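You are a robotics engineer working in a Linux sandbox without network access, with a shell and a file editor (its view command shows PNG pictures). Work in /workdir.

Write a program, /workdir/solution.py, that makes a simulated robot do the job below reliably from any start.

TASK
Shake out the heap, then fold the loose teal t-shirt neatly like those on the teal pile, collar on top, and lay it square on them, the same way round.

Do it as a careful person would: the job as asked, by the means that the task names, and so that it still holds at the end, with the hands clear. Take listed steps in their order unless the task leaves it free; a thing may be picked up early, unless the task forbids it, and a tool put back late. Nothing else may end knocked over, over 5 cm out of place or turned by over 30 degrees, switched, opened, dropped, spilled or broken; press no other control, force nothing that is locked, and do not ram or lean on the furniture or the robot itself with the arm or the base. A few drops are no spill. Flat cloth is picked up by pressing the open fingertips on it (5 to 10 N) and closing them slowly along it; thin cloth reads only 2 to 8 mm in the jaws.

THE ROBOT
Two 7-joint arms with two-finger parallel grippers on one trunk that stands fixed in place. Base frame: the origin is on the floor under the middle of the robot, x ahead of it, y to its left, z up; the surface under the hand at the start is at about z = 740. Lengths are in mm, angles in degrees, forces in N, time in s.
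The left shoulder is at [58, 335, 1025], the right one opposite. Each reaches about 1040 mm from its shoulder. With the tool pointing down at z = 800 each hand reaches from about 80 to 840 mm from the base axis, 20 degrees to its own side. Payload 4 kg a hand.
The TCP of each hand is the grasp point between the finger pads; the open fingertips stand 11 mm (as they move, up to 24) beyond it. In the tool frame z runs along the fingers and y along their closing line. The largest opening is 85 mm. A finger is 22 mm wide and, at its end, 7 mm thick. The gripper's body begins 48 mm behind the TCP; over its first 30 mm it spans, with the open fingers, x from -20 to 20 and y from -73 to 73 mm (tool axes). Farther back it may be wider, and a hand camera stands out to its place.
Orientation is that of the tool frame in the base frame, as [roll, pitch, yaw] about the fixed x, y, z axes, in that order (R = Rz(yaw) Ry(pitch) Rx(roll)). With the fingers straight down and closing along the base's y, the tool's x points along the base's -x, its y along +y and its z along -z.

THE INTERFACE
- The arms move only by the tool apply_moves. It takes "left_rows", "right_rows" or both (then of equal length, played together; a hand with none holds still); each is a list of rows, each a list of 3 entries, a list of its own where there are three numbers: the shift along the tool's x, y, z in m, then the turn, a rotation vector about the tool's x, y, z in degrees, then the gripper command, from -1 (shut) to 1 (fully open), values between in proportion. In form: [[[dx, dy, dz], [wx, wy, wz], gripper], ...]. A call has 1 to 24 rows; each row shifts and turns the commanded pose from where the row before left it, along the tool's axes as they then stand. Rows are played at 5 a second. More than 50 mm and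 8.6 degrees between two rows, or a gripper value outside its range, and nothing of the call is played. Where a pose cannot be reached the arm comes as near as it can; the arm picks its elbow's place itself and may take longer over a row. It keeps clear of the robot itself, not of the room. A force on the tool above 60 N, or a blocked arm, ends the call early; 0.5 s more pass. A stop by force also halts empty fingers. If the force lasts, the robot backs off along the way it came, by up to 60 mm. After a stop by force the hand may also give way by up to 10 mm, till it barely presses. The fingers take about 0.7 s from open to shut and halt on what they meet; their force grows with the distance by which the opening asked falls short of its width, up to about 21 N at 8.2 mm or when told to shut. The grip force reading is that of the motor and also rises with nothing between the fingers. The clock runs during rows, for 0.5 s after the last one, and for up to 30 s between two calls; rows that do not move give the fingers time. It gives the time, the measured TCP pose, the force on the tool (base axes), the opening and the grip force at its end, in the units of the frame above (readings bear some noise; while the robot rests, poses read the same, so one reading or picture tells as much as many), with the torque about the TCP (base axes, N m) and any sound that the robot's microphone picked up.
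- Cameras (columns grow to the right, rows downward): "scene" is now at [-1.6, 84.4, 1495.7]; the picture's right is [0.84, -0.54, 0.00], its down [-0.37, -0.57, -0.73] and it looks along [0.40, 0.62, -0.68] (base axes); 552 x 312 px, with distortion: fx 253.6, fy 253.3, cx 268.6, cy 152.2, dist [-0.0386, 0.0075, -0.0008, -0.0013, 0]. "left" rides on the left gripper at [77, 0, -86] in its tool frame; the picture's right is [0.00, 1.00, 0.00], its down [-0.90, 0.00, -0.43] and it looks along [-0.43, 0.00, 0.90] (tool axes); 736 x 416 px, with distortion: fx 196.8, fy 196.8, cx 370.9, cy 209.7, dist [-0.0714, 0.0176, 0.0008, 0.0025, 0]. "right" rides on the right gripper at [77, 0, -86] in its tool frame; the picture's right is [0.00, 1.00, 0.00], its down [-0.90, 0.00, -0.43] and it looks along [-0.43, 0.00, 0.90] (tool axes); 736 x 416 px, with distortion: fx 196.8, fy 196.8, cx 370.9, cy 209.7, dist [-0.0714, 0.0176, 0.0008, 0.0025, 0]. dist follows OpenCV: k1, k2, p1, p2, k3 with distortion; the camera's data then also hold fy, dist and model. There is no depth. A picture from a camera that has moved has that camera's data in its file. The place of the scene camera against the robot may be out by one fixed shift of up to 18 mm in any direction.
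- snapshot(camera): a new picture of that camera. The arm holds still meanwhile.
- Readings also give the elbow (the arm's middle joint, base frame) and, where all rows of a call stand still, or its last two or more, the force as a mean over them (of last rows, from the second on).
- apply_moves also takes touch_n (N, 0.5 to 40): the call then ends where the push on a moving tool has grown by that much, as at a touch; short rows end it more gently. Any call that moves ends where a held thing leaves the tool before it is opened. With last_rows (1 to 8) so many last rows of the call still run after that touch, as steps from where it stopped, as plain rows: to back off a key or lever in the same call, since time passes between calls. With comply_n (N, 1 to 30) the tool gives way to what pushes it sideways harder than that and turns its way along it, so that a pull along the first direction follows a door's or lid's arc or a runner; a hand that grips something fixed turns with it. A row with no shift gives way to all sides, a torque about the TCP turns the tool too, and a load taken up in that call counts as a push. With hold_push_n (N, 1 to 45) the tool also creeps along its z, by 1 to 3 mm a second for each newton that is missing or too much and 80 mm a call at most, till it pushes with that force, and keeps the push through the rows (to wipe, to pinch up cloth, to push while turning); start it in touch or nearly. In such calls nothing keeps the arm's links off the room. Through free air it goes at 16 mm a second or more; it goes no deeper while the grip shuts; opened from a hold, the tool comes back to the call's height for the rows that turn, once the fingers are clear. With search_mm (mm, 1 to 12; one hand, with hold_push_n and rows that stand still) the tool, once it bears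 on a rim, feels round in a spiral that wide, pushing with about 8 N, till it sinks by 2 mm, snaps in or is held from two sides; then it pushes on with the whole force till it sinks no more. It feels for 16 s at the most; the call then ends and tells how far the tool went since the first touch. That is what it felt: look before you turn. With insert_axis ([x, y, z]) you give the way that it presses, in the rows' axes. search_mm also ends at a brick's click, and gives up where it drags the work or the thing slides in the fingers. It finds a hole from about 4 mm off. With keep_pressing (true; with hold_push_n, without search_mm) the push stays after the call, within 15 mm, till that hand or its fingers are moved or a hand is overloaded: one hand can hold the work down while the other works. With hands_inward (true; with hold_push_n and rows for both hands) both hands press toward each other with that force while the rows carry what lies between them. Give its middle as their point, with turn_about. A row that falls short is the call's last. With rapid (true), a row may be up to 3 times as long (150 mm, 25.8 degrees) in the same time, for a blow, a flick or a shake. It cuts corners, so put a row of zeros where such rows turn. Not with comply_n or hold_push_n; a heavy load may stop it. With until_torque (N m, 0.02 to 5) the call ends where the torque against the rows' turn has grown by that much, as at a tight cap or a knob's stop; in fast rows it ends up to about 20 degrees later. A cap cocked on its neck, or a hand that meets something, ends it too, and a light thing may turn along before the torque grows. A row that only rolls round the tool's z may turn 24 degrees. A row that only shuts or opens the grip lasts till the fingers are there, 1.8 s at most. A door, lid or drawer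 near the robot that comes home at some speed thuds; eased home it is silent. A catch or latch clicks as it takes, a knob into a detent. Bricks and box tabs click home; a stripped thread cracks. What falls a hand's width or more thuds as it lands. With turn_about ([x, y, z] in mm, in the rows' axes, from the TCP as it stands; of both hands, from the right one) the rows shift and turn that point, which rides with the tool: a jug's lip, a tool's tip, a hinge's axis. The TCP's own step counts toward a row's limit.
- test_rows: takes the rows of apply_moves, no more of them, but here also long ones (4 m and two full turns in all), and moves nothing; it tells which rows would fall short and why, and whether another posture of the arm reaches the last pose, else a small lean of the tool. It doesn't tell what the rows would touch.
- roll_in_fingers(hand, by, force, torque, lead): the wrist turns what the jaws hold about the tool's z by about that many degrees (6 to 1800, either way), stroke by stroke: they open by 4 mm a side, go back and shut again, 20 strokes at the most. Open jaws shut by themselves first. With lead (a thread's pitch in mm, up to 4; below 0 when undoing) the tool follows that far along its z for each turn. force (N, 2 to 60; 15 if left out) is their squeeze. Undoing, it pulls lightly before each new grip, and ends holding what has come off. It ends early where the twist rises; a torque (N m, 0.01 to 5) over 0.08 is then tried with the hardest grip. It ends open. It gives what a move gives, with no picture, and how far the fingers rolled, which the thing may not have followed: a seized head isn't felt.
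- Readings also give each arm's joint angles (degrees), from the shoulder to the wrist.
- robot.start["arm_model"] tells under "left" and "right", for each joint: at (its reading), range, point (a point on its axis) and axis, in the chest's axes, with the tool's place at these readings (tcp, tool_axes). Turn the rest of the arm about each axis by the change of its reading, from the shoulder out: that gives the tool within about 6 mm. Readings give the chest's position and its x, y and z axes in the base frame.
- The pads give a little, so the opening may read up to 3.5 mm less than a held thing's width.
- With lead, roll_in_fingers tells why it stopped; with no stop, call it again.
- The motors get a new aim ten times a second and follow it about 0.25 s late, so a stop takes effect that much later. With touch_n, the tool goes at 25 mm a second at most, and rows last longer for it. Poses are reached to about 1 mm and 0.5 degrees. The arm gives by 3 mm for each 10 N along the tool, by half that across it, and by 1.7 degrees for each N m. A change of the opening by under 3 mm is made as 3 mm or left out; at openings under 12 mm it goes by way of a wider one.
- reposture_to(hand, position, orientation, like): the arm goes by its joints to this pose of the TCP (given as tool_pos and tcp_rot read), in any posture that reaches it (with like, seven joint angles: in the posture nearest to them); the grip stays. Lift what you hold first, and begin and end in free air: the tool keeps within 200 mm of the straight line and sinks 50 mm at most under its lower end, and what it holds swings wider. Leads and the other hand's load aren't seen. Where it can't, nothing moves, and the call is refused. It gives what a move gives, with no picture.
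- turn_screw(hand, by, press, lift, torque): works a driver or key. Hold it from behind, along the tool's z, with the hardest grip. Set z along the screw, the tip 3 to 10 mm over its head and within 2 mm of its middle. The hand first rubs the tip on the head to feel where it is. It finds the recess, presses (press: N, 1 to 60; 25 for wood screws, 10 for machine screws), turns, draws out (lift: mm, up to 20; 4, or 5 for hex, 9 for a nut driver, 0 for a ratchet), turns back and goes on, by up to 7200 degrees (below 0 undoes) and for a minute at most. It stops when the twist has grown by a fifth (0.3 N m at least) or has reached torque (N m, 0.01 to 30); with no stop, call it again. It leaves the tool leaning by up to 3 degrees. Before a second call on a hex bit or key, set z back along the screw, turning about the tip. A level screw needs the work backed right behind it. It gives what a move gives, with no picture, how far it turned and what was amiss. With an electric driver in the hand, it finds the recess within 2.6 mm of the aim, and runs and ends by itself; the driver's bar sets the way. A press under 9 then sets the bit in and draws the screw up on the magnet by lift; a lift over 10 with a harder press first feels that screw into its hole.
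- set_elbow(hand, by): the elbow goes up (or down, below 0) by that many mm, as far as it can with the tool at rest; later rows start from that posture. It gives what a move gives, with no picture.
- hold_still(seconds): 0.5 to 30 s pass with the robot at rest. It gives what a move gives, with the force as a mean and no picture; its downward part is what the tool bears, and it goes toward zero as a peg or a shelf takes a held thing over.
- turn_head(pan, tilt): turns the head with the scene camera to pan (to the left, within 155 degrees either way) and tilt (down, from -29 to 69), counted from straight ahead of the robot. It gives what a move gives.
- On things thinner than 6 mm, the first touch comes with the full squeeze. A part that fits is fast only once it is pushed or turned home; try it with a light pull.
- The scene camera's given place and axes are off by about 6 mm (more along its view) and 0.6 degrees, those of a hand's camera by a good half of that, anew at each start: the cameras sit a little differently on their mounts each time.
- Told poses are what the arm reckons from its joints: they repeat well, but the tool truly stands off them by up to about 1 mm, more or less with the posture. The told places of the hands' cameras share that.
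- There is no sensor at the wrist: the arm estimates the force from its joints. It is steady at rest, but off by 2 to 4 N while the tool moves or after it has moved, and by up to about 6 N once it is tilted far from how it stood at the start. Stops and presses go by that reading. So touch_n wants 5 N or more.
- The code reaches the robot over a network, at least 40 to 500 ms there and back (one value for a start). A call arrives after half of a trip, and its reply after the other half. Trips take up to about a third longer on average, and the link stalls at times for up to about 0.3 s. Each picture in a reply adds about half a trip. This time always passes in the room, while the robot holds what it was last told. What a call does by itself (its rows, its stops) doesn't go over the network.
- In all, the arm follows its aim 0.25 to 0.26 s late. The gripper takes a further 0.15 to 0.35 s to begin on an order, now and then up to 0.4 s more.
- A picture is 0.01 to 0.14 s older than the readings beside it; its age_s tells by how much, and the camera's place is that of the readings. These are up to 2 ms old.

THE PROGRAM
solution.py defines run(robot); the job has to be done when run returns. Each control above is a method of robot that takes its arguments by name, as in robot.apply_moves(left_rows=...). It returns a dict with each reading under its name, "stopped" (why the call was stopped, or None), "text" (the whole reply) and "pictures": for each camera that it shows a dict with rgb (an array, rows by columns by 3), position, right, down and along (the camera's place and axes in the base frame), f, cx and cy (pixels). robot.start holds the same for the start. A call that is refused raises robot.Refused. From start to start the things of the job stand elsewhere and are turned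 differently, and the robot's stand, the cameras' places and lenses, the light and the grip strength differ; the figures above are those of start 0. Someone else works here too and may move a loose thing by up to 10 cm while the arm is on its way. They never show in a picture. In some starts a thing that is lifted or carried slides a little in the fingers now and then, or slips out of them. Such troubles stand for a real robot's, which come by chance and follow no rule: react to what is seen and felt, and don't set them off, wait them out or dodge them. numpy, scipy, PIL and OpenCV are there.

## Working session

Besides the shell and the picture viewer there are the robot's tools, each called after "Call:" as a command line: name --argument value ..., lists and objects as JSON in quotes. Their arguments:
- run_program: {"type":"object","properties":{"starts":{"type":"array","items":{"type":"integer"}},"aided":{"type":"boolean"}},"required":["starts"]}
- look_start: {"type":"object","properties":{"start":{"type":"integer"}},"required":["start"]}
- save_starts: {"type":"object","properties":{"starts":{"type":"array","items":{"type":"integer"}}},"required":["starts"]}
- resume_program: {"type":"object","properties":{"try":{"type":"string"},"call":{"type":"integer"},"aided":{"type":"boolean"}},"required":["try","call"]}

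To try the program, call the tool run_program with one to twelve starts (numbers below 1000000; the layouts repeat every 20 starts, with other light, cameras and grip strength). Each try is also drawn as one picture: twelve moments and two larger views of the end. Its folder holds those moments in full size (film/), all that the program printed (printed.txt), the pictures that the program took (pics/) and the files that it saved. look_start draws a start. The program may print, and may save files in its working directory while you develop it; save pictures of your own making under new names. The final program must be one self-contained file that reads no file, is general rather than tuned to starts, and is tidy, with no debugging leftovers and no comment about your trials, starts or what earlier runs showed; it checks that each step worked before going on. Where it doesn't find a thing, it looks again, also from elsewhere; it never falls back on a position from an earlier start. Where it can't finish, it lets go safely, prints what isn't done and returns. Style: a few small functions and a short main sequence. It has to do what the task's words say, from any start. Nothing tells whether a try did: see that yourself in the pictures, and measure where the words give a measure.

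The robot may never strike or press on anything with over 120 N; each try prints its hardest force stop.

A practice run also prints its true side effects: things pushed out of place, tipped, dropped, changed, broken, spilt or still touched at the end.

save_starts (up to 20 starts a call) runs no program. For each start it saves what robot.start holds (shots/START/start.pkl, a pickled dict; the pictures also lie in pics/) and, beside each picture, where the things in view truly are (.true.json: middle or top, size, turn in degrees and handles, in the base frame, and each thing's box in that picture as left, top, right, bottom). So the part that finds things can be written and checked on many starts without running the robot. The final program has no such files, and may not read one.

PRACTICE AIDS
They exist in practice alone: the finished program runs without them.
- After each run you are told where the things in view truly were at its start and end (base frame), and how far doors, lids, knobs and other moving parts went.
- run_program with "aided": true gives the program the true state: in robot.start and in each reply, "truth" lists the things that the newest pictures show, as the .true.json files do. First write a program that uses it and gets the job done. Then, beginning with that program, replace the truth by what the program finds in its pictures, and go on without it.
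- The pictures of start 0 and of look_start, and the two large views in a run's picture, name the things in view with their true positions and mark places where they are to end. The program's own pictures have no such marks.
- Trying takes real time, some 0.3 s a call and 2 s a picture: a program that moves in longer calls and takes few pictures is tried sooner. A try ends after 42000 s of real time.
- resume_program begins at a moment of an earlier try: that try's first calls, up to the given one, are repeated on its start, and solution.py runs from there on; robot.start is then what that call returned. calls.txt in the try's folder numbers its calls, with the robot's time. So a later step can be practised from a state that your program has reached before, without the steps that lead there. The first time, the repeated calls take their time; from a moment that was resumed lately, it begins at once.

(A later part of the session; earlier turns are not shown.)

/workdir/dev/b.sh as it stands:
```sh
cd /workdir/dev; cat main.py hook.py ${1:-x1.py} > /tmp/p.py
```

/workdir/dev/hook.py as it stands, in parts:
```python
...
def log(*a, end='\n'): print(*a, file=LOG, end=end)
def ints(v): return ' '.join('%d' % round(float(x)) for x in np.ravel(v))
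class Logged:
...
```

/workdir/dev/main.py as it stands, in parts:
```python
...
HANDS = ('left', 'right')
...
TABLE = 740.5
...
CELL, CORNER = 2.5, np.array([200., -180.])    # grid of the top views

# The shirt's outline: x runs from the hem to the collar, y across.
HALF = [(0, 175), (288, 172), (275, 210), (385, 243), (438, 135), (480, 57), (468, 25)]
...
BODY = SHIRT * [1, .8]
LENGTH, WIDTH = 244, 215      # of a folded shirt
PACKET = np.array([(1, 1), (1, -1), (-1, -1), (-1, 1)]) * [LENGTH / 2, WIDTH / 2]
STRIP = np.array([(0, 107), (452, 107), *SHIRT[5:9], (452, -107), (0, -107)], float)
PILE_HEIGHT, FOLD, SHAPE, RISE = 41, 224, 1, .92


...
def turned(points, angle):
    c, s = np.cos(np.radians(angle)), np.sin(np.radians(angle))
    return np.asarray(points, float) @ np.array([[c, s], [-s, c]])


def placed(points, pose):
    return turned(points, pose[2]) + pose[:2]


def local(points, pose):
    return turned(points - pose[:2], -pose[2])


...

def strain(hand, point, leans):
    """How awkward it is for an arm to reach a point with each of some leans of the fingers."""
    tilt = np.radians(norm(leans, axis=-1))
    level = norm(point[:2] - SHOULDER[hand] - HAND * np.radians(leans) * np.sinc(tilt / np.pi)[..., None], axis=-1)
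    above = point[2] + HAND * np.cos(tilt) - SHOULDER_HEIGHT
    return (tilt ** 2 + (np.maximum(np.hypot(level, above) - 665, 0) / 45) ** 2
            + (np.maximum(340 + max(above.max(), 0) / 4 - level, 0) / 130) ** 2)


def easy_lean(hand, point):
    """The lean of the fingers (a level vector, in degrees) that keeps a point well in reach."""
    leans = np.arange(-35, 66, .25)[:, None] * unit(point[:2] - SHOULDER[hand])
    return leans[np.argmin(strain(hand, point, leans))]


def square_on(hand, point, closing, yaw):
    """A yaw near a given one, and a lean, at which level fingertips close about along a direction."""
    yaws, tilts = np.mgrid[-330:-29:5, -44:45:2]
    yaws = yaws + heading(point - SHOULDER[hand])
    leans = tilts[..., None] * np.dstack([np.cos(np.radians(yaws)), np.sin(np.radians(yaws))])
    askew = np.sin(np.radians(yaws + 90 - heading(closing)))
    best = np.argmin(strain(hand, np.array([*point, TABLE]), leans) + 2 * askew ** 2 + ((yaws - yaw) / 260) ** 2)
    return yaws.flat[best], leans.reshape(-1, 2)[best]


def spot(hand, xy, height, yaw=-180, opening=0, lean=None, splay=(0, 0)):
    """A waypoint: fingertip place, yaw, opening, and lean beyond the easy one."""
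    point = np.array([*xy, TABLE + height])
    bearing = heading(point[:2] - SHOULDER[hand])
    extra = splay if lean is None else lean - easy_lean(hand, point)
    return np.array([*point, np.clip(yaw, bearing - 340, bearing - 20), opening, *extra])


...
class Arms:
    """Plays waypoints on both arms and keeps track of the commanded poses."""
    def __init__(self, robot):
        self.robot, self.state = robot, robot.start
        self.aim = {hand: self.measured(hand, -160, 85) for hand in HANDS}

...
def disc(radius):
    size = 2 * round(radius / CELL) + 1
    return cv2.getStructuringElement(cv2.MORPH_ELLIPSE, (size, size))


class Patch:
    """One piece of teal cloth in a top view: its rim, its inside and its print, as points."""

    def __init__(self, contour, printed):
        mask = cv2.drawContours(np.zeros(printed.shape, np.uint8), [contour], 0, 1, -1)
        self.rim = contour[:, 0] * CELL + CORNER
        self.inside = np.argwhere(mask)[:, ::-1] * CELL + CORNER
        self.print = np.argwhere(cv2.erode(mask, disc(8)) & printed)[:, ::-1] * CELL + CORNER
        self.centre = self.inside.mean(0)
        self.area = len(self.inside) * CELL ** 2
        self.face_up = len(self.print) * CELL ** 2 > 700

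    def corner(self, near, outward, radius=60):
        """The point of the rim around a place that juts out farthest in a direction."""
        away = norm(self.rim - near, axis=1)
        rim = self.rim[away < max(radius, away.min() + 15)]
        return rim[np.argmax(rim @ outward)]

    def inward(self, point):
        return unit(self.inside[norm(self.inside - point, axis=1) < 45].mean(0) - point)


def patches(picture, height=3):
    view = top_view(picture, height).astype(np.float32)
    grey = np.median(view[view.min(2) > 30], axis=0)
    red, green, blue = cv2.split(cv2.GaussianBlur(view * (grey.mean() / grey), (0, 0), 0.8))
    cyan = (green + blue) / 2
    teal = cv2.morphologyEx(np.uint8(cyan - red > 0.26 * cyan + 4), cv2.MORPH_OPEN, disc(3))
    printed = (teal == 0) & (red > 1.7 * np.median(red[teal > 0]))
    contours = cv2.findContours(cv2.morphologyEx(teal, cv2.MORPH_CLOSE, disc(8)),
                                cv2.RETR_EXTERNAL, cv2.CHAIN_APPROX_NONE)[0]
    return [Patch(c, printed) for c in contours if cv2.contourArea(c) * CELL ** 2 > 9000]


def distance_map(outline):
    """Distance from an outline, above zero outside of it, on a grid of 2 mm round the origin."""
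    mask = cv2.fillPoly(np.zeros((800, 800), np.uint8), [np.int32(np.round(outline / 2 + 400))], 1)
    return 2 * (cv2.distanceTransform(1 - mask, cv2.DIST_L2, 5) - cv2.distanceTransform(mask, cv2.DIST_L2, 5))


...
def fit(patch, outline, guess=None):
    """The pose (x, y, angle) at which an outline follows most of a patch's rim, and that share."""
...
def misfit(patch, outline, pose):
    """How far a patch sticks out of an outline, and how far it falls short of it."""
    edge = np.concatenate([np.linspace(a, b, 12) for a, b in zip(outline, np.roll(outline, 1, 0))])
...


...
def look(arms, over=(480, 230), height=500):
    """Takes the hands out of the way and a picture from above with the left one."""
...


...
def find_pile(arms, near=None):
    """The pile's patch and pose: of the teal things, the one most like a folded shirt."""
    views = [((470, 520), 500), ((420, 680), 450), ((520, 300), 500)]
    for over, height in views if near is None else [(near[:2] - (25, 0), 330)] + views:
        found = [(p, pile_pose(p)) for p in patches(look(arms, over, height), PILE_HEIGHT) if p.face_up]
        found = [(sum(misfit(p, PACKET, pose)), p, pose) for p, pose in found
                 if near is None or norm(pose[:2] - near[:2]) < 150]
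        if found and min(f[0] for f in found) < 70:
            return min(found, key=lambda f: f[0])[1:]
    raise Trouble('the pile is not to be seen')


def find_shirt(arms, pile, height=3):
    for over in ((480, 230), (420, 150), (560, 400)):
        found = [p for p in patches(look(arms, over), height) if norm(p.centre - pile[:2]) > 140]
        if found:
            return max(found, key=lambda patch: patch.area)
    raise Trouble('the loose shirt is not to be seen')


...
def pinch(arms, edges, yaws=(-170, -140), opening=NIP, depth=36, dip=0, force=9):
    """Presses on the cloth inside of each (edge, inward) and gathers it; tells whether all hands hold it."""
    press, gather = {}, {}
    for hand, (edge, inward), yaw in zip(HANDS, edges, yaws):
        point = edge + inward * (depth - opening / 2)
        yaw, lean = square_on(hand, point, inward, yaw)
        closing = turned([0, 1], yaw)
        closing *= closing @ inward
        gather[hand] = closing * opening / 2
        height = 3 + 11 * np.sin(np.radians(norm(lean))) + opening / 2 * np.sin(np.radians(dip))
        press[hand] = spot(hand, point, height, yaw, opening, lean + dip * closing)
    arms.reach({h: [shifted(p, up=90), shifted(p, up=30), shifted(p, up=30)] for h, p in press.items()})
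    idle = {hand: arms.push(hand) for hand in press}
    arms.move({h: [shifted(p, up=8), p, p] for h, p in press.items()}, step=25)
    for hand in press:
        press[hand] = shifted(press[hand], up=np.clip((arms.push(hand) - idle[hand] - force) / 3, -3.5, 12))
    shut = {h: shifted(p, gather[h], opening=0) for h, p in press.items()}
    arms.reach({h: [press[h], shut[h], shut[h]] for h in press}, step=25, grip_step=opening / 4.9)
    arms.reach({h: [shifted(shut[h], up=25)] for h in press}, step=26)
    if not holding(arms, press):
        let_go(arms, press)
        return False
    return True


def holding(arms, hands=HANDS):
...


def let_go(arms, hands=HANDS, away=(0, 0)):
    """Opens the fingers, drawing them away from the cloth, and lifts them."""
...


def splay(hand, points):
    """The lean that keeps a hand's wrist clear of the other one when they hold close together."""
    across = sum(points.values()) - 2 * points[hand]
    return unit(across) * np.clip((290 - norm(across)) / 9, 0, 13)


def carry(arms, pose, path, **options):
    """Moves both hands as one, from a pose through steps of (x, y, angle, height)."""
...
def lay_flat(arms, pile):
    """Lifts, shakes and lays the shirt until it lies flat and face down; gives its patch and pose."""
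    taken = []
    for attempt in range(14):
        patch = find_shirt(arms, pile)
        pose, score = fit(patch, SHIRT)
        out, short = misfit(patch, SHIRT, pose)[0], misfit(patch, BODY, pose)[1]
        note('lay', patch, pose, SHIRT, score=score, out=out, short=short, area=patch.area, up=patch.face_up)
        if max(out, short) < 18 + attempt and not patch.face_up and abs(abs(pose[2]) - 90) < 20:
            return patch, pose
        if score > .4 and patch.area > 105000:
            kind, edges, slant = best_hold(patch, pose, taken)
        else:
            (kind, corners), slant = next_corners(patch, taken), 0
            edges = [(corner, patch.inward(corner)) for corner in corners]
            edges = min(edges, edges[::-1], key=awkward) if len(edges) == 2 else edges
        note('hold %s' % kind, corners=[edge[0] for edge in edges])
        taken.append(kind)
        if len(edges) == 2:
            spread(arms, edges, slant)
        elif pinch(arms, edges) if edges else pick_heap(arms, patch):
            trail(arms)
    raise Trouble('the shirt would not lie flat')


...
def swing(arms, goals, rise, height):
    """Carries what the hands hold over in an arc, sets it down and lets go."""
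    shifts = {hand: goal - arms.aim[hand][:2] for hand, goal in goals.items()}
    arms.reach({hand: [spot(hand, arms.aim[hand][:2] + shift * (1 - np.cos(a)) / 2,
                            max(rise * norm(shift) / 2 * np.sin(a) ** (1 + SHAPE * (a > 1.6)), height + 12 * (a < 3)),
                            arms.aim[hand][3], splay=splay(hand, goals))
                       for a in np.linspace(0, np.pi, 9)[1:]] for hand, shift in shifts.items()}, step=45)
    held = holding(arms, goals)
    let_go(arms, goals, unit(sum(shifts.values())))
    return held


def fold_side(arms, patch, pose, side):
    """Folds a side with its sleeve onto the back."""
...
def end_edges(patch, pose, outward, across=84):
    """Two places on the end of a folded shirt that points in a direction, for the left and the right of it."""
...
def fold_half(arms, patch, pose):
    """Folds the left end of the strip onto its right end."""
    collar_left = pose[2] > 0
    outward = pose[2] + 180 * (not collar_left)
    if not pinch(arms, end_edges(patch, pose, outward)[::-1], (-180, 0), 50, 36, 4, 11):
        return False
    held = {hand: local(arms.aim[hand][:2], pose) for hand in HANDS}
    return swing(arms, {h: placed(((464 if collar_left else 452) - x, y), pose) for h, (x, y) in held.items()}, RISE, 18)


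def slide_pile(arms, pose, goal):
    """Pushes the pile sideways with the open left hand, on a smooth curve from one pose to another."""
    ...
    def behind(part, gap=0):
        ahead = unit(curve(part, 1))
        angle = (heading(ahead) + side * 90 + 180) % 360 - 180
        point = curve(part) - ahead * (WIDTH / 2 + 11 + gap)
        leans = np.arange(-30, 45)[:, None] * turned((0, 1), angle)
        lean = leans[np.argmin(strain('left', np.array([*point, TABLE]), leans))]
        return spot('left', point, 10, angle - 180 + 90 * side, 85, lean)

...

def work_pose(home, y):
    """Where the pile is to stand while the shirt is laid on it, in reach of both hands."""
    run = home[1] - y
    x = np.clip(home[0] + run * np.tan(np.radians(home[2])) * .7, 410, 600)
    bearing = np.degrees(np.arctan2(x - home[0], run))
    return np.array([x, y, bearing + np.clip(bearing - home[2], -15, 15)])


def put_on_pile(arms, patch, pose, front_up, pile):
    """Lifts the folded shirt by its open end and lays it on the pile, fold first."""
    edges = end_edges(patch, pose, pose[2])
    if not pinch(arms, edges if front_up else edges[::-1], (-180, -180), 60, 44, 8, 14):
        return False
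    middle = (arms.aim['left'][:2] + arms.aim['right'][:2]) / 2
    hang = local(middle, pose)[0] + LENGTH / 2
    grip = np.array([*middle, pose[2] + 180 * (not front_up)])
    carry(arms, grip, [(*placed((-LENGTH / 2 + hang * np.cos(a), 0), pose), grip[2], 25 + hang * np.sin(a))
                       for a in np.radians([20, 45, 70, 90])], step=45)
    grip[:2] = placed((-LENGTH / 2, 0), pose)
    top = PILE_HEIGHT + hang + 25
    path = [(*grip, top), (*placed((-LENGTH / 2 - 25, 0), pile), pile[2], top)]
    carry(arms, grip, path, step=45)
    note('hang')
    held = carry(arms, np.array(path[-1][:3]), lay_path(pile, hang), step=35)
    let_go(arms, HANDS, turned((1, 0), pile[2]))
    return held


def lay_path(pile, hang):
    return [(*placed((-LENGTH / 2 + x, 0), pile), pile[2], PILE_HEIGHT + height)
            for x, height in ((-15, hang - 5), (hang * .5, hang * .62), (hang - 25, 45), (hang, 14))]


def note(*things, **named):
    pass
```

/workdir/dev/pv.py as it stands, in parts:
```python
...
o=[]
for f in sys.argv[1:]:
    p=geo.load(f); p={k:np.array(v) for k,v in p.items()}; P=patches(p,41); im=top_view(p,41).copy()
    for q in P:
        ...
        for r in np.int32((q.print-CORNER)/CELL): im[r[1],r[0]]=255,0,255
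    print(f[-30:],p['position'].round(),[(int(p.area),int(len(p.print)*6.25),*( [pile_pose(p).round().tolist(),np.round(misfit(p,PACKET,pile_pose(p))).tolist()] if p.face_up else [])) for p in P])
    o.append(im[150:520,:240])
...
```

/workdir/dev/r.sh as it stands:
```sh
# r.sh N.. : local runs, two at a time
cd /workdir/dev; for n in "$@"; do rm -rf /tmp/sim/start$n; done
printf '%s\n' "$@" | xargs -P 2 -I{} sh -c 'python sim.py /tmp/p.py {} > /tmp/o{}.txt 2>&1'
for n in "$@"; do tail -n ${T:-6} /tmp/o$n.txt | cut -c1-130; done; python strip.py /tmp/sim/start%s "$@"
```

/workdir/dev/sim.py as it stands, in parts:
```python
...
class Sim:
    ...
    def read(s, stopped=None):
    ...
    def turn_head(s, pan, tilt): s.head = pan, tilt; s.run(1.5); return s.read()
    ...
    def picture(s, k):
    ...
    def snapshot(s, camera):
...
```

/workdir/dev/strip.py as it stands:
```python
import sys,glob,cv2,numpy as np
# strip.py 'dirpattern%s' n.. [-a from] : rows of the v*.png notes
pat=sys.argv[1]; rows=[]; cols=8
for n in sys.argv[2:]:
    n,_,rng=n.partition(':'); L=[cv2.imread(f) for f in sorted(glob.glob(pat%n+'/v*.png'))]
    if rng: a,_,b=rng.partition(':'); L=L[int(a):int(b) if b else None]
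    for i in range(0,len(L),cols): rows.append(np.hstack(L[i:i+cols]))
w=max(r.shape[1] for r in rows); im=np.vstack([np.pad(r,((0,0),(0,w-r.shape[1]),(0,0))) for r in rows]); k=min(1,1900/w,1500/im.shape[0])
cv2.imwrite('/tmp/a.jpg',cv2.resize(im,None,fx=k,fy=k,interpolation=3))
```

View /tmp/a.jpg

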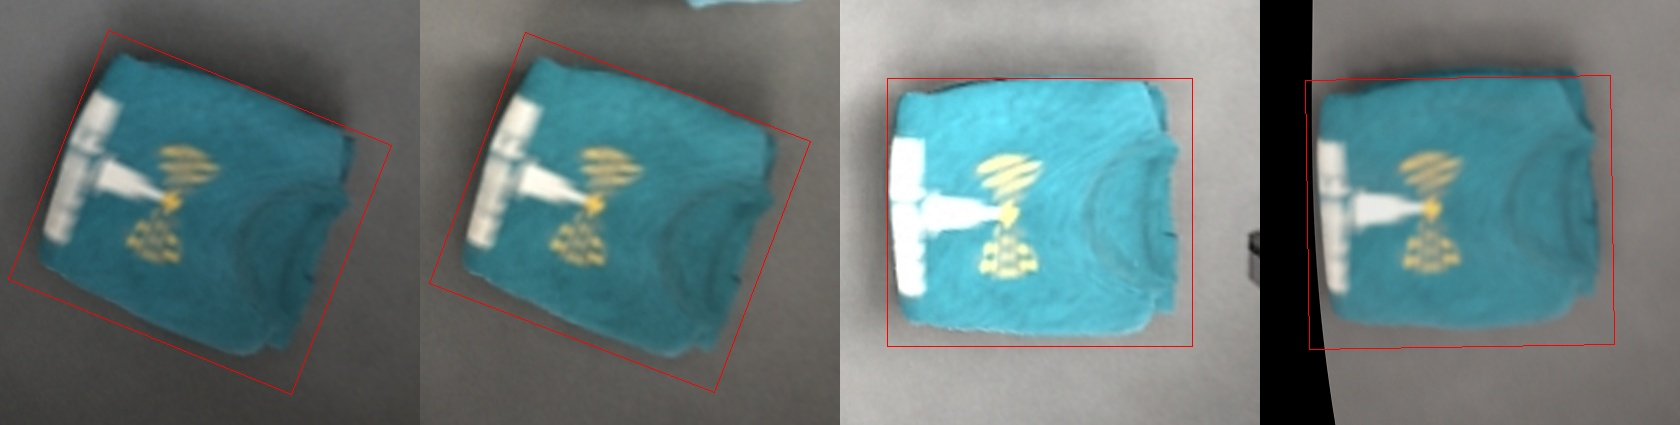

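```bash
cd /workdir/dev
python - <<'E'
s=open('main.py').read()
def rep(a,b,new):
    global s
    i=s.index(a); j=s.index(b,i); s=s[:i]+new+s[j:]
rep("PACKET =","STRIP","PACKET = mirrored([(-120, 60), (-114, 93), (-20, 104), (90, 103), (104, 85), (113, 55)])\n")
rep("STRIP =","\nPILE_HEIGHT","STRIP = mirrored([(0, 98), (452, 105), (480, 57), (468, 25)])")
rep("# The shirt's outline","BODY",'''

def mirrored(half):
    return np.array(half + [(x, -y) for x, y in half[::-1]], float)


# Outlines of the shirt: x runs from the hem to the collar, y across.
SHIRT = mirrored([(0, 175), (288, 172), (275, 210), (385, 243), (438, 135), (480, 57), (468, 25)])
''')
s=s.replace("LENGTH, WIDTH = 244, 215 ","LENGTH, WIDTH = 236, 208 ")
s=s.replace('''    def __init__(self, contour, printed):
        mask = cv2.drawContours(np.zeros(printed.shape, np.uint8), [contour], 0, 1, -1)
        self.rim = contour[:, 0] * CELL + CORNER''','''    def __init__(self, contour, printed):
        mask = cv2.drawContours(np.zeros(printed.shape, np.uint8), [contour], 0, 1, -1)
        self.rim = max(outlines(mask), key=len)[:, 0] * CELL + CORNER''')
s=s.replace('''class Patch:''','''def outlines(mask):
    return cv2.findContours(mask, cv2.RETR_EXTERNAL, cv2.CHAIN_APPROX_NONE)[0]


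class Patch:''')
rep("    contours = cv2.findContours(cv2.morph","def distance_map",'''    found = [c for c in outlines(cv2.morphologyEx(teal, cv2.MORPH_CLOSE, disc(8))) if cv2.contourArea(c) * CELL ** 2 > 9000]
    return [Patch(cv2.convexHull(c) if folded else c, printed) for c in found]


''')
s=s.replace("def patches(picture, height=3):",'def patches(picture, height=3, folded=False):\n    """The teal things in a picture. The print of a folded shirt runs to its edge, so its hull is taken."""')
s=s.replace("patches(look(arms, over, height), PILE_HEIGHT)","patches(look(arms, over, height), PILE_HEIGHT - 8, True)")
s=s.replace("def find_shirt(arms, pile, height=3):","def find_shirt(arms, pile, height=3, folded=False):").replace("patches(look(arms, over), height)","patches(look(arms, over), height, folded)")
rep("def work_pose","def put_on_pile",'''def work_pose(home):
    """Where the pile is to stand while the shirt is laid on it, in reach of both hands."""
    run = home[1] - 410
    straight = home[0] + run * np.tan(np.radians(home[2]))
    wanted = np.degrees(np.arctan2(np.clip(straight, 440, 500) - home[0], run))
    bearing = home[2] + np.clip(wanted - home[2], -run / 22, run / 22)
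    return np.array([home[0] + run * np.tan(np.radians(bearing)), 410, 2 * bearing - home[2]])


''')
s=s.replace("""        lean = leans[np.argmin(strain('left', np.array([*point, TABLE]), leans))]
        return spot('left', point, 10, angle - 180 + 90 * side, 85, lean)""","""        lean = leans[np.argmin(strain('left', np.array([*point, TABLE]), leans))]
        return spot('left', point, 6 + 11 * np.sin(np.radians(norm(lean))), angle - 90, 85, lean)""")
s=s.replace("np.arange(-30, 45)[:, None] * turned((0, 1), angle)","np.arange(0 if side > 0 else 6, 45)[:, None] * turned((0, 1), angle)")
# packet pinch: wide, from outside of everything to well inside of the lower layer
rep("def put_on_pile","def lay_path",'''def put_on_pile(arms, patch, pose, front_up, pile):
    """Lifts the folded shirt by its open end and lays it on the pile, fold first."""
    edges = end_edges(patch, pose, pose[2])
    if not pinch(arms, edges if front_up else edges[::-1], (-180, -180), *GRASP):
        return False
    peek('left', 'right')
    middle = (arms.aim['left'][:2] + arms.aim['right'][:2]) / 2
    fold = local(patch.rim, pose)[:, 0].min()
    hang = local(middle, pose)[0] - fold
    grip = np.array([*middle, pose[2] + 180 * (not front_up)])
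    carry(arms, grip, [(*placed((fold + hang * np.cos(a), 0), pose), grip[2], 25 + hang * np.sin(a))
                       for a in np.radians([20, 45, 70, 90])], step=45)
    peek('scene')
    grip[:2] = placed((fold, 0), pose)
    top = PILE_HEIGHT + hang + 30
    path = [(*grip, top), (*placed((-LENGTH / 2 - 25, 0), pile), pile[2], top)]
    carry(arms, grip, path, step=45)
    peek('scene')
    held = carry(arms, np.array(path[-1][:3]), lay_path(pile, hang), step=35)
    peek('scene')
    let_go(arms, HANDS, turned((1, 0), pile[2]))
    return held


''')
s=s.replace("def note(","def peek(*cameras):\n    pass\n\n\ndef note(")
s=s.replace("FOLD, SHAPE, RISE = 41, 224, 1, .92","FOLD, SHAPE, RISE, GRASP, END = 41, 226, .5, .92, (72, 56, 7, 14), 40")
s=s.replace("(-180, 0), 50, 36, 4, 11):\n        return False","(-180, 0), END + 12, END, 4, 11):\n        return False\n    peek('left')")
s=s.replace("(464 if collar_left else 452)","(484 if collar_left else 446)")
s=s.replace("    held = holding(arms, goals)\n","    held = holding(arms, goals)\n    peek('scene')\n")
s=s.replace("range(14)","range(13)").replace("18 + attempt","20 + 1.5 * attempt")
open('main.py','w').write(s)
E
cat >> hook.py <<'E'
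def peek(*cameras):
    keep = SEEN.get('pic')
    for c in cameras: SEEN['robot'].snapshot(camera=c)
    SEEN['pic'] = keep
E
cat > x1.py <<'E'
def run(robot):
    global SHAPE, RISE, GRASP, END
    SHAPE, RISE = [(.5, .92), (0, .6), (0, .85)][START % 3]; GRASP = [(72, 56, 7, 14), (80, 66, 0, 12)][START // 3 % 2]; END = [40, 32][START // 6 % 2]
    arms = Arms(Logged(robot)); SEEN['robot'] = arms.robot; arms.robot.turn_head(pan=18, tilt=48)
    try: job(arms)
    except Trouble as e: log('TROUBLE', e)
    except Exception:
        import traceback; log(traceback.format_exc())
def show(name, patch, outline, pose, z, refit=True):
    pose, score = fit(patch, outline, pose) if refit else (pose, 0); out, short = misfit(patch, outline, pose); q = local(patch.rim, pose)
    note(name, patch, pose, outline, score=score, out=out, short=short, z=z, x0=q[:, 0].min(), x1=q[:, 0].max(), y0=q[:, 1].min(), y1=q[:, 1].max()); return pose
def job(arms):
    p, home = find_pile(arms); note('pile', p, home, PACKET, z=33)
    patch, pose = lay_flat(arms, home); log('FLAT', SEEN['n'])
    far = 1 if pose[2] < 0 else -1
    for side in (far, -far):
        for k in range(3):
            done = fold_side(arms, patch, pose, side)
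            patch = find_shirt(arms, home, 5)
            if done: break
        if side == far: show('side', patch, SHIRT, pose, 5, False)
    pose = show('strip', patch, STRIP, pose, 5); front_up = pose[2] > 0
    for k in range(2):
        if fold_half(arms, patch, pose): break
        patch = find_shirt(arms, home, 5)
    guess = np.array([*placed((115 if front_up else 360, 0), pose), pose[2] - 180 * front_up])
    patch = find_shirt(arms, home, 10, True); pose = show('packet', patch, PACKET, guess, 10)
    look(arms, pose[:2] - (45, 0), 260)
    p, home = find_pile(arms, home); show('home', p, PACKET, home, 33, False)
    goal = work_pose(home); log('goal', ints(goal)); slide_pile(arms, home, goal)
    p, pile = find_pile(arms, goal); show('work', p, PACKET, pile, 33, False)
    for k in range(2):
        if put_on_pile(arms, patch, pose, front_up, pile): break
        patch = find_shirt(arms, pile, 10, True)
    for name, at in (('laid', pile), ('back', home)):
        if name == 'back': slide_pile(arms, pile, home)
        p = min(patches(look(arms, at[:2] - (25, 0), 330), 45, True), key=lambda p: norm(p.centre - at[:2])); show(name, p, PACKET, at, 45, False)
E
sed -i 's/p\[\x27size\x27\]/p["size"]/' sim.py; sed -i 's/pile_pose(p)/pile_pose(p)/; s/P=patches(p,41); im=top_view(p,41)/P=patches(p,33,True); im=top_view(p,33)/' pv.py
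python pv.py ../shots/{0,1,3,4,5,7,8,12,15}/pics/000_left.png | cut -c1-170; sh b.sh; FLAT=1 LAYERS=2 T=12 sh r.sh 0 1; grep -h "##\|Error" /tmp/sim/start[01]/log.txt | cut -c1-150
```

```text
../shots/0/pics/000_left.png [ 391.  609. 1167.] [(44081, 6118, [481.0, 843.0, 22.0], [2.0, 12.0]), (29568, 1075, [575.0, 456.0, 129.0], [6.0, 73.0])]
../shots/1/pics/000_left.png [ 416.  569. 1106.] [(45056, 5718, [454.0, 810.0, -17.0], [3.0, 13.0]), (31187, 237)]
../shots/3/pics/000_left.png [ 380.  597. 1133.] [(42556, 5881, [457.0, 841.0, 17.0], [4.0, 20.0]), (30956, 850, [542.0, 451.0, -94.0], [6.0, 73.0])]
../shots/4/pics/000_left.png [ 419.  523. 1129.] [(44093, 4962, [473.0, 846.0, -13.0], [6.0, 15.0]), (30212, 1543, [548.0, 449.0, -86.0], [10.0, 74.0])]
../shots/5/pics/000_left.png [ 357.  515. 1197.] [(44037, 6225, [472.0, 720.0, 19.0], [2.0, 10.0]), (30056, 131)]
../shots/7/pics/000_left.png [ 291.  515. 1091.] [(40056, 6981, [510.0, 744.0, 27.0], [2.0, 58.0]), (34787, 125)]
../shots/8/pics/000_left.png [ 402.  531. 1159.] [(47712, 6312, [506.0, 826.0, -28.0], [6.0, 10.0]), (30400, 0)]
../shots/12/pics/000_left.png [ 449.  544. 1117.] [(44093, 5831, [420.0, 818.0, -2.0], [4.0, 14.0]), (26181, 12)]
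../shots/15/pics/000_left.png [ 337.  546. 1197.] [(45256, 6443, [465.0, 714.0, -0.0], [2.0, 10.0]), (27287, 1100, [546.0, 470.0, 178.0], [12.0, 94.0])]
  !! arms t 42 call 23 10 0 1 [601. 383. 855.] [422. 377. 858.]
  !! trunk t 42 call 23 right [ 158.   51. 1175.]
  !! arms t 77 call 43 7 1 1 [598. -84. 854.] [432. -77. 853.]
== start 0 sim 110 awake 36 real 56
  !! arms t 41 call 23 7 0 1 [590. 407. 877.] [422. 379. 865.]
  !! trunk t 41 call 23 right [ 139.   58. 1167.]
  !! arms t 76 call 43 -25 1 1 [440. -29. 853.] [608. -27. 853.]
== start 1 sim 109 awake 37 real 59
## pile 487 832 26  z=33.00
## lay 523 -63 91  score=0.85 out=4.00 short=6.00 area=170543.75 up=0.00
## side 523 -63 91  score=0.00 out=5.60 short=140.00 z=5.00 x0=-3.87 x1=476.13 y0=-102.03 y1=236.29
## strip 517 -68 90  score=0.79 out=2.00 short=8.39 z=5.00 x0=-2.36 x1=477.64 y0=-102.80 y1=104.70
## packet 516 18 -90  score=0.73 out=15.98 short=5.60 z=10.00 x0=-126.64 x1=125.86 y0=-105.70 y1=106.80
## home 483 844 22  score=0.00 out=19.60 short=-2.00 z=33.00 x0=-124.92 x1=117.30 y0=-105.70 y1=105.99
## work 502 401 -17  score=0.00 out=18.39 short=-2.00 z=33.00 x0=-124.85 x1=117.00 y0=-106.17 y1=106.56
## laid 502 401 -17  score=0.00 out=29.97 short=-2.00 z=45.00 x0=-148.38 x1=116.29 y0=-125.42 y1=109.81
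## back 483 844 22  score=0.00 out=31.18 short=2.00 z=45.00 x0=-149.69 x1=115.31 y0=-124.47 y1=113.39
## pile 450 811 -12  z=33.00
## lay 517 427 -90  score=0.91 out=4.00 short=4.39 area=172081.25 up=0.00
## side 517 427 -90  score=0.00 out=4.00 short=142.00 z=5.00 x0=-1.69 x1=473.75 y0=-238.23 y1=101.82
## strip 512 429 -89  score=0.72 out=-2.00 short=11.59 z=5.00 x0=-0.43 x1=474.66 y0=-101.70 y1=101.47
## packet 522 65 -88  score=0.87 out=18.78 short=2.80 z=10.00 x0=-123.40 x1=114.72 y0=-108.43 y1=111.04
## home 455 822 -16  score=0.00 out=19.58 short=-2.00 z=33.00 x0=-128.06 x1=116.91 y0=-107.00 y1=107.06
## work 438 408 13  score=0.00 out=19.60 short=-2.00 z=33.00 x0=-125.52 x1=118.90 y0=-107.10 y1=108.35
## laid 438 408 13  score=0.00 out=43.94 short=2.00 z=45.00 x0=-119.55 x1=152.50 y0=-128.03 y1=117.34
## back 455 822 -16  score=0.00 out=179.93 short=-4.00 z=45.00 x0=-125.33 x1=207.73 y0=-242.17 y1=122.30
```

View /tmp/a.jpg

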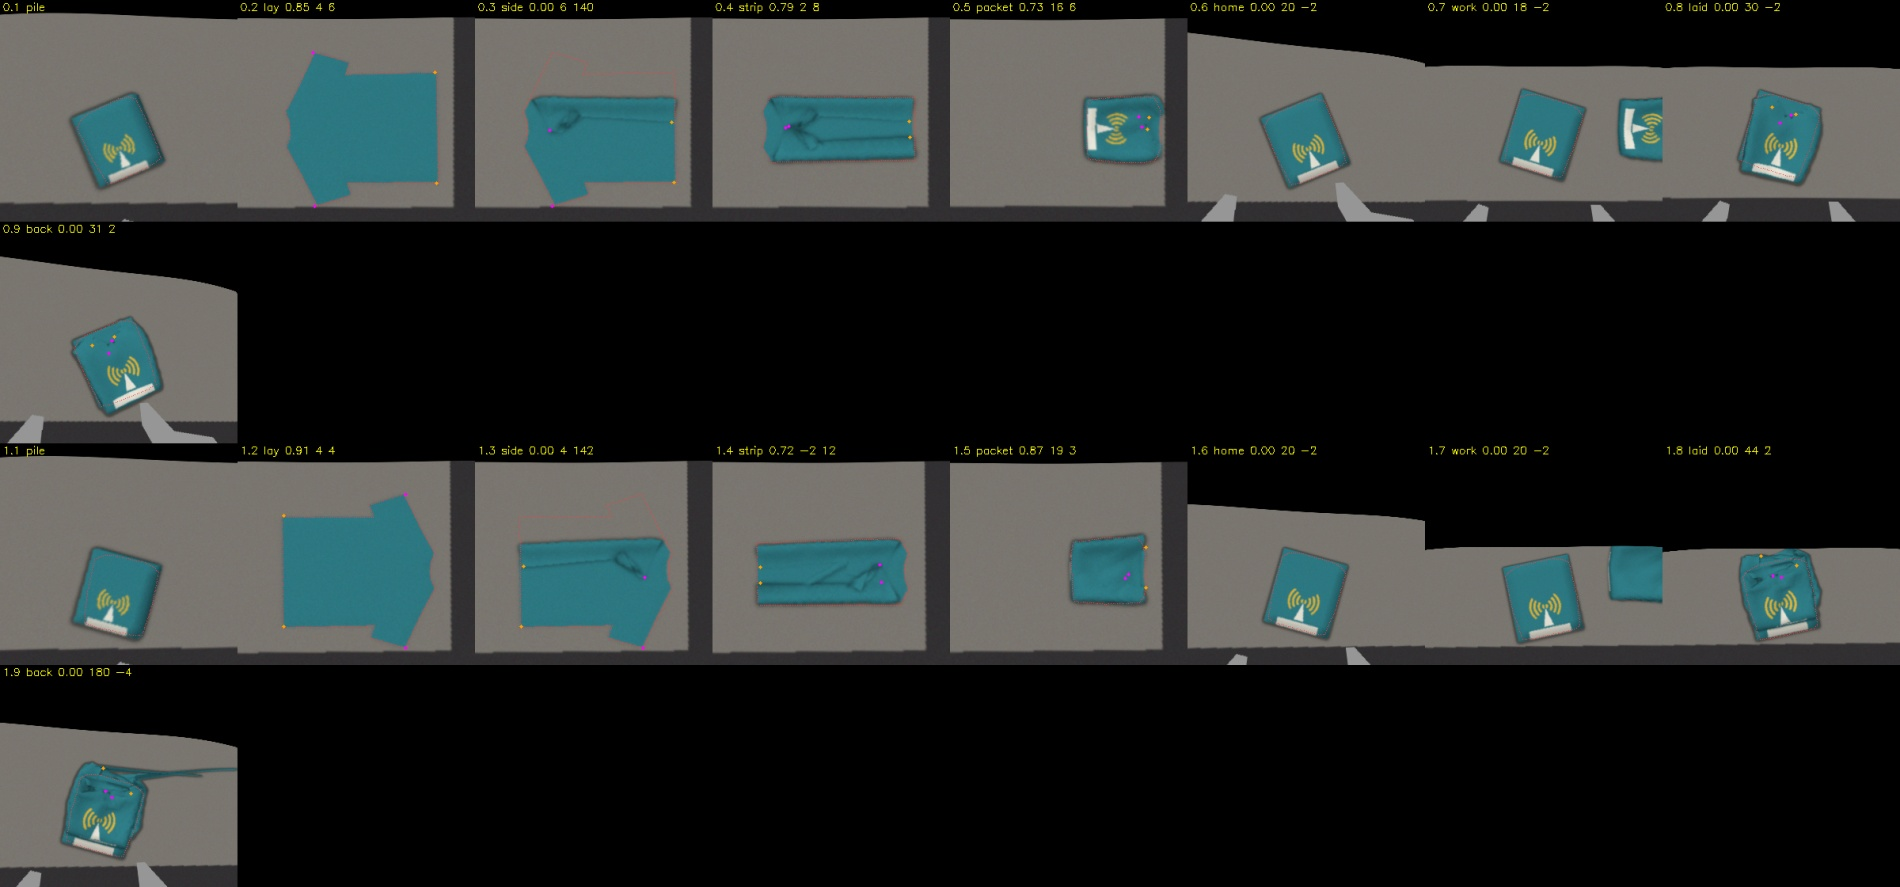

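```bash
cd /workdir/dev; python - <<'E'
s=open('main.py').read()
s=s.replace("def strain(hand, point, leans):","def strain(hand, point, leans, liked=(0, 0)):")
s=s.replace("return (tilt ** 2 + (np","return (np.radians(norm(leans - liked, axis=-1)) ** 2 + (np")
s=s.replace("def square_on(hand, point, closing, yaw):","def square_on(hand, point, closing, yaw, splay):").replace("np.array([*point, TABLE]), leans) + 2 * askew","np.array([*point, TABLE]), leans, splay) + 2 * askew")
s=s.replace("splay=(0, 0)):","splay=None):").replace("    extra = splay if lean is None else lean - easy_lean(hand, point)\n","""    if splay is not None and norm(splay) > 0:
        leans = np.mgrid[-40:41, -40:41].reshape(2, -1).T + easy_lean(hand, point)
        lean = leans[np.argmin(strain(hand, point, leans, splay))]
    extra = (0, 0) if lean is None else lean - easy_lean(hand, point)
""")
s=s.replace("square_on(hand, point, inward, yaw)","square_on(hand, point, inward, yaw, splay(hand, dict(zip(HANDS, (e[0] for e in edges)))))")
s=s.replace("across = sum(points.values()) - 2 * points[hand]","across = 2 * (np.mean(list(points.values()), axis=0) - points[hand])").replace("/ 9, 0, 13)","/ 8, 0, 15)")
open('main.py','w').write(s)
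E
sh b.sh; FLAT=1 LAYERS=1 T=12 sh r.sh 0 1 2 3; LAYERS=1 T=12 sh r.sh 4 5 6 7; grep -h "Error\|TROU" /tmp/sim/start[0-7]/log.txt; grep -c "## lay" /tmp/sim/start[4-7]/log.txt; cp /tmp/p.py ../solution.py
```

```text
  !! arms t 41 call 23 10 0 1 [589. 367. 904.] [430. 317. 873.]
  !! trunk t 42 call 23 right [ 138.   59. 1164.]
  !! singularright t 78 call 44 [ 46.  38.  14. 118. -33.  11.  -4.]
== start 0 sim 110 awake 37 real 18
  !! arms t 40 call 23 10 0 1 [584. 384. 923.] [437. 320. 880.]
  !! trunk t 41 call 23 right [ 133.   60. 1166.]
  !! arms t 76 call 43 8 1 1 [439. -15. 855.] [611.  -7. 853.]
  !! arms t 84 call 49 14 4 2 [429. 193. 962.] [596. 194. 960.]
== start 1 sim 109 awake 37 real 19
  !! singularleft t 2 call 1 [ -30.   -0.    1.   96.    0.   84. -138.]
  !! arms t 41 call 23 -4 0 1 [599. 383. 881.] [426. 349. 865.]
  !! trunk t 41 call 23 right [ 126.   48. 1197.]
  !! singularright t 77 call 44 [ 47.  38.  15. 118. -36.  11.  -2.]
  !! arms t 85 call 51 14 2 4 [ 515.  279. 1014.] [ 398.  211. 1014.]
== start 2 sim 108 awake 38 real 19
  !! arms t 52 call 30 0 0 1 [581. 390. 923.] [434. 319. 880.]
  !! trunk t 53 call 30 right [ 119.   53. 1189.]
  !! arms t 97 call 58 1 4 2 [417. 219. 993.] [564. 196. 991.]
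  !! trunk t 99 call 58 right [ 115.  -16. 1300.]
== start 3 sim 122 awake 41 real 20
  !! trunk t 106 call 53 right [  93.  -75. 1358.]
  !! trunk t 122 call 60 right [ 105.  -58. 1343.]
  !! trunk t 282 call 141 right [ 111.   25. 1245.]
  !! arms t 283 call 141 -1 0 1 [573. 380. 904.] [414. 335. 873.]
  !! arms t 328 call 169 8 4 2 [404. 196. 985.] [555. 165. 984.]
  !! trunk t 330 call 169 right [ 113.  -14. 1298.]
== start 4 sim 352 awake 188 real 77
  !! arms t 158 call 81 8 0 1 [603. 373. 902.] [444. 351. 873.]
  !! trunk t 159 call 81 right [ 140.   44. 1199.]
  !! trunk t 198 call 104 right [ 113.  -30. 1315.]
  !! arms t 200 call 107 0 0 1 [561.  48. 895.] [389. 104. 895.]
== start 5 sim 225 awake 112 real 52
  !! arms t 139 call 71 6 0 1 [566. 416. 903.] [406. 365. 873.]
  !! trunk t 140 call 71 right [ 104.   51. 1199.]
  !! arms t 182 call 97 11 4 2 [412. 203. 964.] [579. 202. 962.]
  !! trunk t 186 call 99 right [ 110.  -15. 1299.]
== start 6 sim 208 awake 101 real 47
  !! trunk t 185 call 90 right [  99.  -69. 1352.]
  !! trunk t 222 call 111 right [ 111.   26. 1244.]
  !! arms t 222 call 111 2 0 1 [568. 396. 903.] [407. 356. 874.]
  !! arms t 266 call 139 12 4 2 [ 411.  220. 1004.] [ 559.  171. 1003.]
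== start 7 sim 290 awake 151 real 64
/tmp/sim/start4/log.txt:13
/tmp/sim/start5/log.txt:7
/tmp/sim/start6/log.txt:6
/tmp/sim/start7/log.txt:10
```

```bash
cd /workdir; cp dev/main.py dev/main_r010.py; cp dev/x1.py dev/x1_r010.py
```

```text
(no output)
```

Call:
run_program --starts '[0,1,2,3,4,5,6,7,8,9,10,11]' --aided true

```text
start 0: the program ran to its end; ended at 321 s after 131 calls; force stops 0; side effects: none; picture: runs/010_start0/film.png
truly, at the start (base frame, mm): teal t-shirt middle [551.0, 436.0, 770.0], its own corners (two of the hem, then the upper outer ends) [[631.0, 429.0, 742.0], [557.0, 466.0, 745.0], [549.0, 522.0, 741.0], [621.0, 358.0, 741.0]], the middle of its top edge [451.0, 444.0, 749.0], 17% lying open; folded teal t-shirt middle [480.0, 846.0, 771.0], turned -68.0 degrees; folded teal t-shirt middle [488.0, 856.0, 750.0], turned -71.0 degrees
truly, at the end (base frame, mm): teal t-shirt middle [522.0, 181.0, 748.0], its own corners (two of the hem, then the upper outer ends) [[669.0, 396.0, 742.0], [386.0, 418.0, 748.0], [303.0, 44.0, 759.0], [773.0, 124.0, 749.0]], the middle of its top edge [518.0, 11.0, 745.0], 81% lying open

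start 1: the program ran to its end; ended at 308 s after 131 calls; force stops 0; side effects: none; picture: runs/010_start1/film.png
truly, at the start (base frame, mm): teal t-shirt middle [540.0, 439.0, 770.0], its own corners (two of the hem, then the upper outer ends) [[500.0, 509.0, 742.0], [512.0, 427.0, 745.0], [471.0, 388.0, 741.0], [564.0, 541.0, 741.0]], the middle of its top edge [592.0, 353.0, 749.0], 17% lying open; folded teal t-shirt middle [453.0, 820.0, 771.0], turned -106.0 degrees; folded teal t-shirt middle [462.0, 819.0, 750.0], turned -108.0 degrees
truly, at the end (base frame, mm): teal t-shirt middle [532.0, 210.0, 746.0], its own corners (two of the hem, then the upper outer ends) [[329.0, 3.0, 753.0], [624.0, -19.0, 753.0], [812.0, 262.0, 749.0], [343.0, 351.0, 763.0]], the middle of its top edge [568.0, 413.0, 742.0], 85% lying open

start 2: the program ran to its end; ended at 407 s after 182 calls; force stops 0; side effects: none; picture: runs/010_start2/film.png
truly, at the start (base frame, mm): teal t-shirt middle [542.0, 441.0, 770.0], its own corners (two of the hem, then the upper outer ends) [[532.0, 521.0, 742.0], [512.0, 440.0, 745.0], [458.0, 421.0, 741.0], [604.0, 526.0, 741.0]], the middle of its top edge [556.0, 341.0, 749.0], 17% lying open
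truly, at the end (base frame, mm): teal t-shirt middle [642.0, 180.0, 761.0], its own corners (two of the hem, then the upper outer ends) [[607.0, 101.0, 785.0], [773.0, 118.0, 751.0], [632.0, 165.0, 775.0], [671.0, 188.0, 783.0]], the middle of its top edge [715.0, 122.0, 742.0], 22% lying open; folded teal t-shirt middle [516.0, 797.0, 771.0], turned -71.0 degrees; folded teal t-shirt middle [527.0, 795.0, 750.0], turned -71.0 degrees

start 3: the program ran to its end; ended at 311 s after 131 calls; force stops 0; side effects: none; picture: runs/010_start3/film.png
truly, at the start (base frame, mm): teal t-shirt middle [545.0, 428.0, 770.0], its own corners (two of the hem, then the upper outer ends) [[524.0, 351.0, 742.0], [574.0, 417.0, 745.0], [630.0, 415.0, 741.0], [456.0, 374.0, 741.0]], the middle of its top edge [571.0, 526.0, 749.0], 18% lying open; folded teal t-shirt middle [464.0, 852.0, 771.0], turned -73.0 degrees; folded teal t-shirt middle [474.0, 865.0, 750.0], turned -76.0 degrees
truly, at the end (base frame, mm): teal t-shirt middle [510.0, 186.0, 744.0], its own corners (two of the hem, then the upper outer ends) [[321.0, 409.0, 763.0], [641.0, 455.0, 742.0], [793.0, 105.0, 742.0], [313.0, 39.0, 754.0]], the middle of its top edge [538.0, -21.0, 742.0], 94% lying open

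start 4: the program ran to its end; ended at 321 s after 131 calls; force stops 0; side effects: none; picture: runs/010_start4/film.png
truly, at the start (base frame, mm): teal t-shirt middle [547.0, 429.0, 770.0], its own corners (two of the hem, then the upper outer ends) [[540.0, 349.0, 742.0], [577.0, 423.0, 745.0], [633.0, 432.0, 741.0], [469.0, 358.0, 741.0]], the middle of its top edge [553.0, 529.0, 749.0], 17% lying open; folded teal t-shirt middle [475.0, 861.0, 771.0], turned -101.0 degrees
truly, at the end (base frame, mm): teal t-shirt middle [538.0, 197.0, 747.0], its own corners (two of the hem, then the upper outer ends) [[349.0, 26.0, 746.0], [593.0, 33.0, 741.0], [818.0, 240.0, 749.0], [332.0, 335.0, 745.0]], the middle of its top edge [577.0, 385.0, 744.0], 81% lying open

start 5: the program ran to its end; ended at 309 s after 131 calls; force stops 0; side effects: none; picture: runs/010_start5/film.png
truly, at the start (base frame, mm): teal t-shirt middle [544.0, 454.0, 772.0], its own corners (two of the hem, then the upper outer ends) [[512.0, 510.0, 742.0], [549.0, 444.0, 741.0], [529.0, 335.0, 741.0], [460.0, 451.0, 741.0]], the middle of its top edge [490.0, 349.0, 744.0], 18% lying open; folded teal t-shirt middle [467.0, 722.0, 771.0], turned -69.0 degrees; folded teal t-shirt middle [476.0, 734.0, 750.0], turned -72.0 degrees
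truly, at the end (base frame, mm): teal t-shirt middle [531.0, 197.0, 747.0], its own corners (two of the hem, then the upper outer ends) [[571.0, -1.0, 742.0], [308.0, 47.0, 754.0], [309.0, 345.0, 754.0], [829.0, 237.0, 745.0]], the middle of its top edge [588.0, 383.0, 744.0], 75% lying open; folded teal t-shirt middle [467.0, 722.0, 771.0], turned -69.0 degrees; folded teal t-shirt middle [476.0, 734.0, 750.0], turned -72.0 degrees

start 6: the program ran to its end; ended at 295 s after 131 calls; force stops 0; side effects: none; picture: runs/010_start6/film.png
truly, at the start (base frame, mm): teal t-shirt middle [545.0, 442.0, 770.0], its own corners (two of the hem, then the upper outer ends) [[575.0, 516.0, 742.0], [518.0, 456.0, 745.0], [462.0, 464.0, 741.0], [640.0, 487.0, 741.0]], the middle of its top edge [510.0, 347.0, 749.0], 17% lying open; folded teal t-shirt middle [479.0, 759.0, 771.0], turned -69.0 degrees; folded teal t-shirt middle [487.0, 770.0, 750.0], turned -71.0 degrees
truly, at the end (base frame, mm): teal t-shirt middle [448.0, 194.0, 748.0], its own corners (two of the hem, then the upper outer ends) [[542.0, 131.0, 750.0], [331.0, -62.0, 748.0], [682.0, 96.0, 750.0], [341.0, 449.0, 754.0]], the middle of its top edge [548.0, 350.0, 742.0], 64% lying open; folded teal t-shirt middle [479.0, 759.0, 771.0], turned -69.0 degrees; folded teal t-shirt middle [487.0, 770.0, 750.0], turned -71.0 degrees

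start 7: the program ran to its end; ended at 304 s after 131 calls; force stops 0; side effects: none; picture: runs/010_start7/film.png
truly, at the start (base frame, mm): teal t-shirt middle [563.0, 430.0, 772.0], its own corners (two of the hem, then the upper outer ends) [[626.0, 442.0, 742.0], [552.0, 428.0, 741.0], [455.0, 482.0, 741.0], [587.0, 510.0, 741.0]], the middle of its top edge [481.0, 515.0, 744.0], 18% lying open; folded teal t-shirt middle [507.0, 743.0, 771.0], turned -61.0 degrees; folded teal t-shirt middle [513.0, 752.0, 750.0], turned -64.0 degrees
truly, at the end (base frame, mm): teal t-shirt middle [509.0, 192.0, 745.0], its own corners (two of the hem, then the upper outer ends) [[348.0, 420.0, 742.0], [632.0, 452.0, 742.0], [782.0, 98.0, 756.0], [287.0, 53.0, 751.0]], the middle of its top edge [522.0, -15.0, 742.0], 90% lying open; folded teal t-shirt middle [507.0, 743.0, 771.0], turned -61.0 degrees; folded teal t-shirt middle [513.0, 752.0, 750.0], turned -64.0 degrees

start 8: the program ran to its end; ended at 381 s after 182 calls; force stops 0; side effects: none; picture: runs/010_start8/film.png
truly, at the start (base frame, mm): teal t-shirt middle [545.0, 454.0, 772.0], its own corners (two of the hem, then the upper outer ends) [[515.0, 511.0, 742.0], [550.0, 444.0, 741.0], [525.0, 336.0, 741.0], [461.0, 455.0, 741.0]], the middle of its top edge [486.0, 351.0, 744.0], 18% lying open; folded teal t-shirt middle [503.0, 830.0, 771.0], turned -116.0 degrees; folded teal t-shirt middle [513.0, 834.0, 750.0], turned -118.0 degrees
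truly, at the end (base frame, mm): teal t-shirt middle [512.0, 834.0, 795.0], its own corners (two of the hem, then the upper outer ends) [[654.0, 885.0, 797.0], [583.0, 750.0, 793.0], [504.0, 853.0, 790.0], [502.0, 803.0, 791.0]], the middle of its top edge [618.0, 780.0, 790.0], 27% lying open; folded teal t-shirt middle [499.0, 835.0, 771.0], turned -112.0 degrees; folded teal t-shirt middle [505.0, 827.0, 750.0], turned -111.0 degrees

start 9: the program ran to its end; ended at 440 s after 182 calls; force stops 0; side effects: none; picture: runs/010_start9/film.png
truly, at the start (base frame, mm): teal t-shirt middle [532.0, 421.0, 772.0], its own corners (two of the hem, then the upper outer ends) [[517.0, 358.0, 742.0], [535.0, 432.0, 741.0], [626.0, 496.0, 741.0], [595.0, 365.0, 741.0]], the middle of its top edge [645.0, 459.0, 744.0], 18% lying open
truly, at the end (base frame, mm): teal t-shirt middle [512.0, 878.0, 799.0], its own corners (two of the hem, then the upper outer ends) [[547.0, 958.0, 818.0], [603.0, 793.0, 821.0], [498.0, 860.0, 803.0], [519.0, 843.0, 790.0]], the middle of its top edge [530.0, 863.0, 812.0], 23% lying open; folded teal t-shirt middle [499.0, 876.0, 771.0], turned -101.0 degrees; folded teal t-shirt middle [510.0, 864.0, 750.0], turned -101.0 degrees

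start 10: the program ran to its end; ended at 278 s after 133 calls; force stops 0; side effects: club pile was pushed out of place; picture: runs/010_start10/film.png
truly, at the start (base frame, mm): teal t-shirt middle [535.0, 419.0, 772.0], its own corners (two of the hem, then the upper outer ends) [[534.0, 354.0, 742.0], [536.0, 430.0, 741.0], [611.0, 512.0, 741.0], [608.0, 377.0, 741.0]], the middle of its top edge [637.0, 480.0, 744.0], 18% lying open; folded teal t-shirt middle [444.0, 856.0, 771.0], turned -99.0 degrees; folded teal t-shirt middle [454.0, 852.0, 750.0], turned -102.0 degrees
truly, at the end (base frame, mm): teal t-shirt middle [492.0, 163.0, 752.0], its own corners (two of the hem, then the upper outer ends) [[381.0, 301.0, 769.0], [522.0, 309.0, 762.0], [508.0, 58.0, 749.0], [526.0, 68.0, 765.0]], the middle of its top edge [531.0, -30.0, 742.0], 36% lying open

start 11: the program ran to its end; ended at 300 s after 131 calls; force stops 0; side effects: none; picture: runs/010_start11/film.png
truly, at the start (base frame, mm): teal t-shirt middle [546.0, 454.0, 772.0], its own corners (two of the hem, then the upper outer ends) [[521.0, 513.0, 742.0], [551.0, 444.0, 741.0], [518.0, 337.0, 741.0], [463.0, 461.0, 741.0]], the middle of its top edge [481.0, 356.0, 744.0], 18% lying open
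truly, at the end (base frame, mm): teal t-shirt middle [447.0, 209.0, 746.0], its own corners (two of the hem, then the upper outer ends) [[332.0, -76.0, 756.0], [552.0, 153.0, 754.0], [309.0, 459.0, 752.0], [679.0, 110.0, 749.0]], the middle of its top edge [543.0, 366.0, 743.0], 65% lying open; folded teal t-shirt middle [460.0, 769.0, 771.0], turned -96.0 degrees; folded teal t-shirt middle [469.0, 767.0, 750.0], turned -98.0 degrees
```

```bash
cd /workdir/dev; python strip.py ../runs/010_start%s 0 1 3 4
```

```text
(no output)
```

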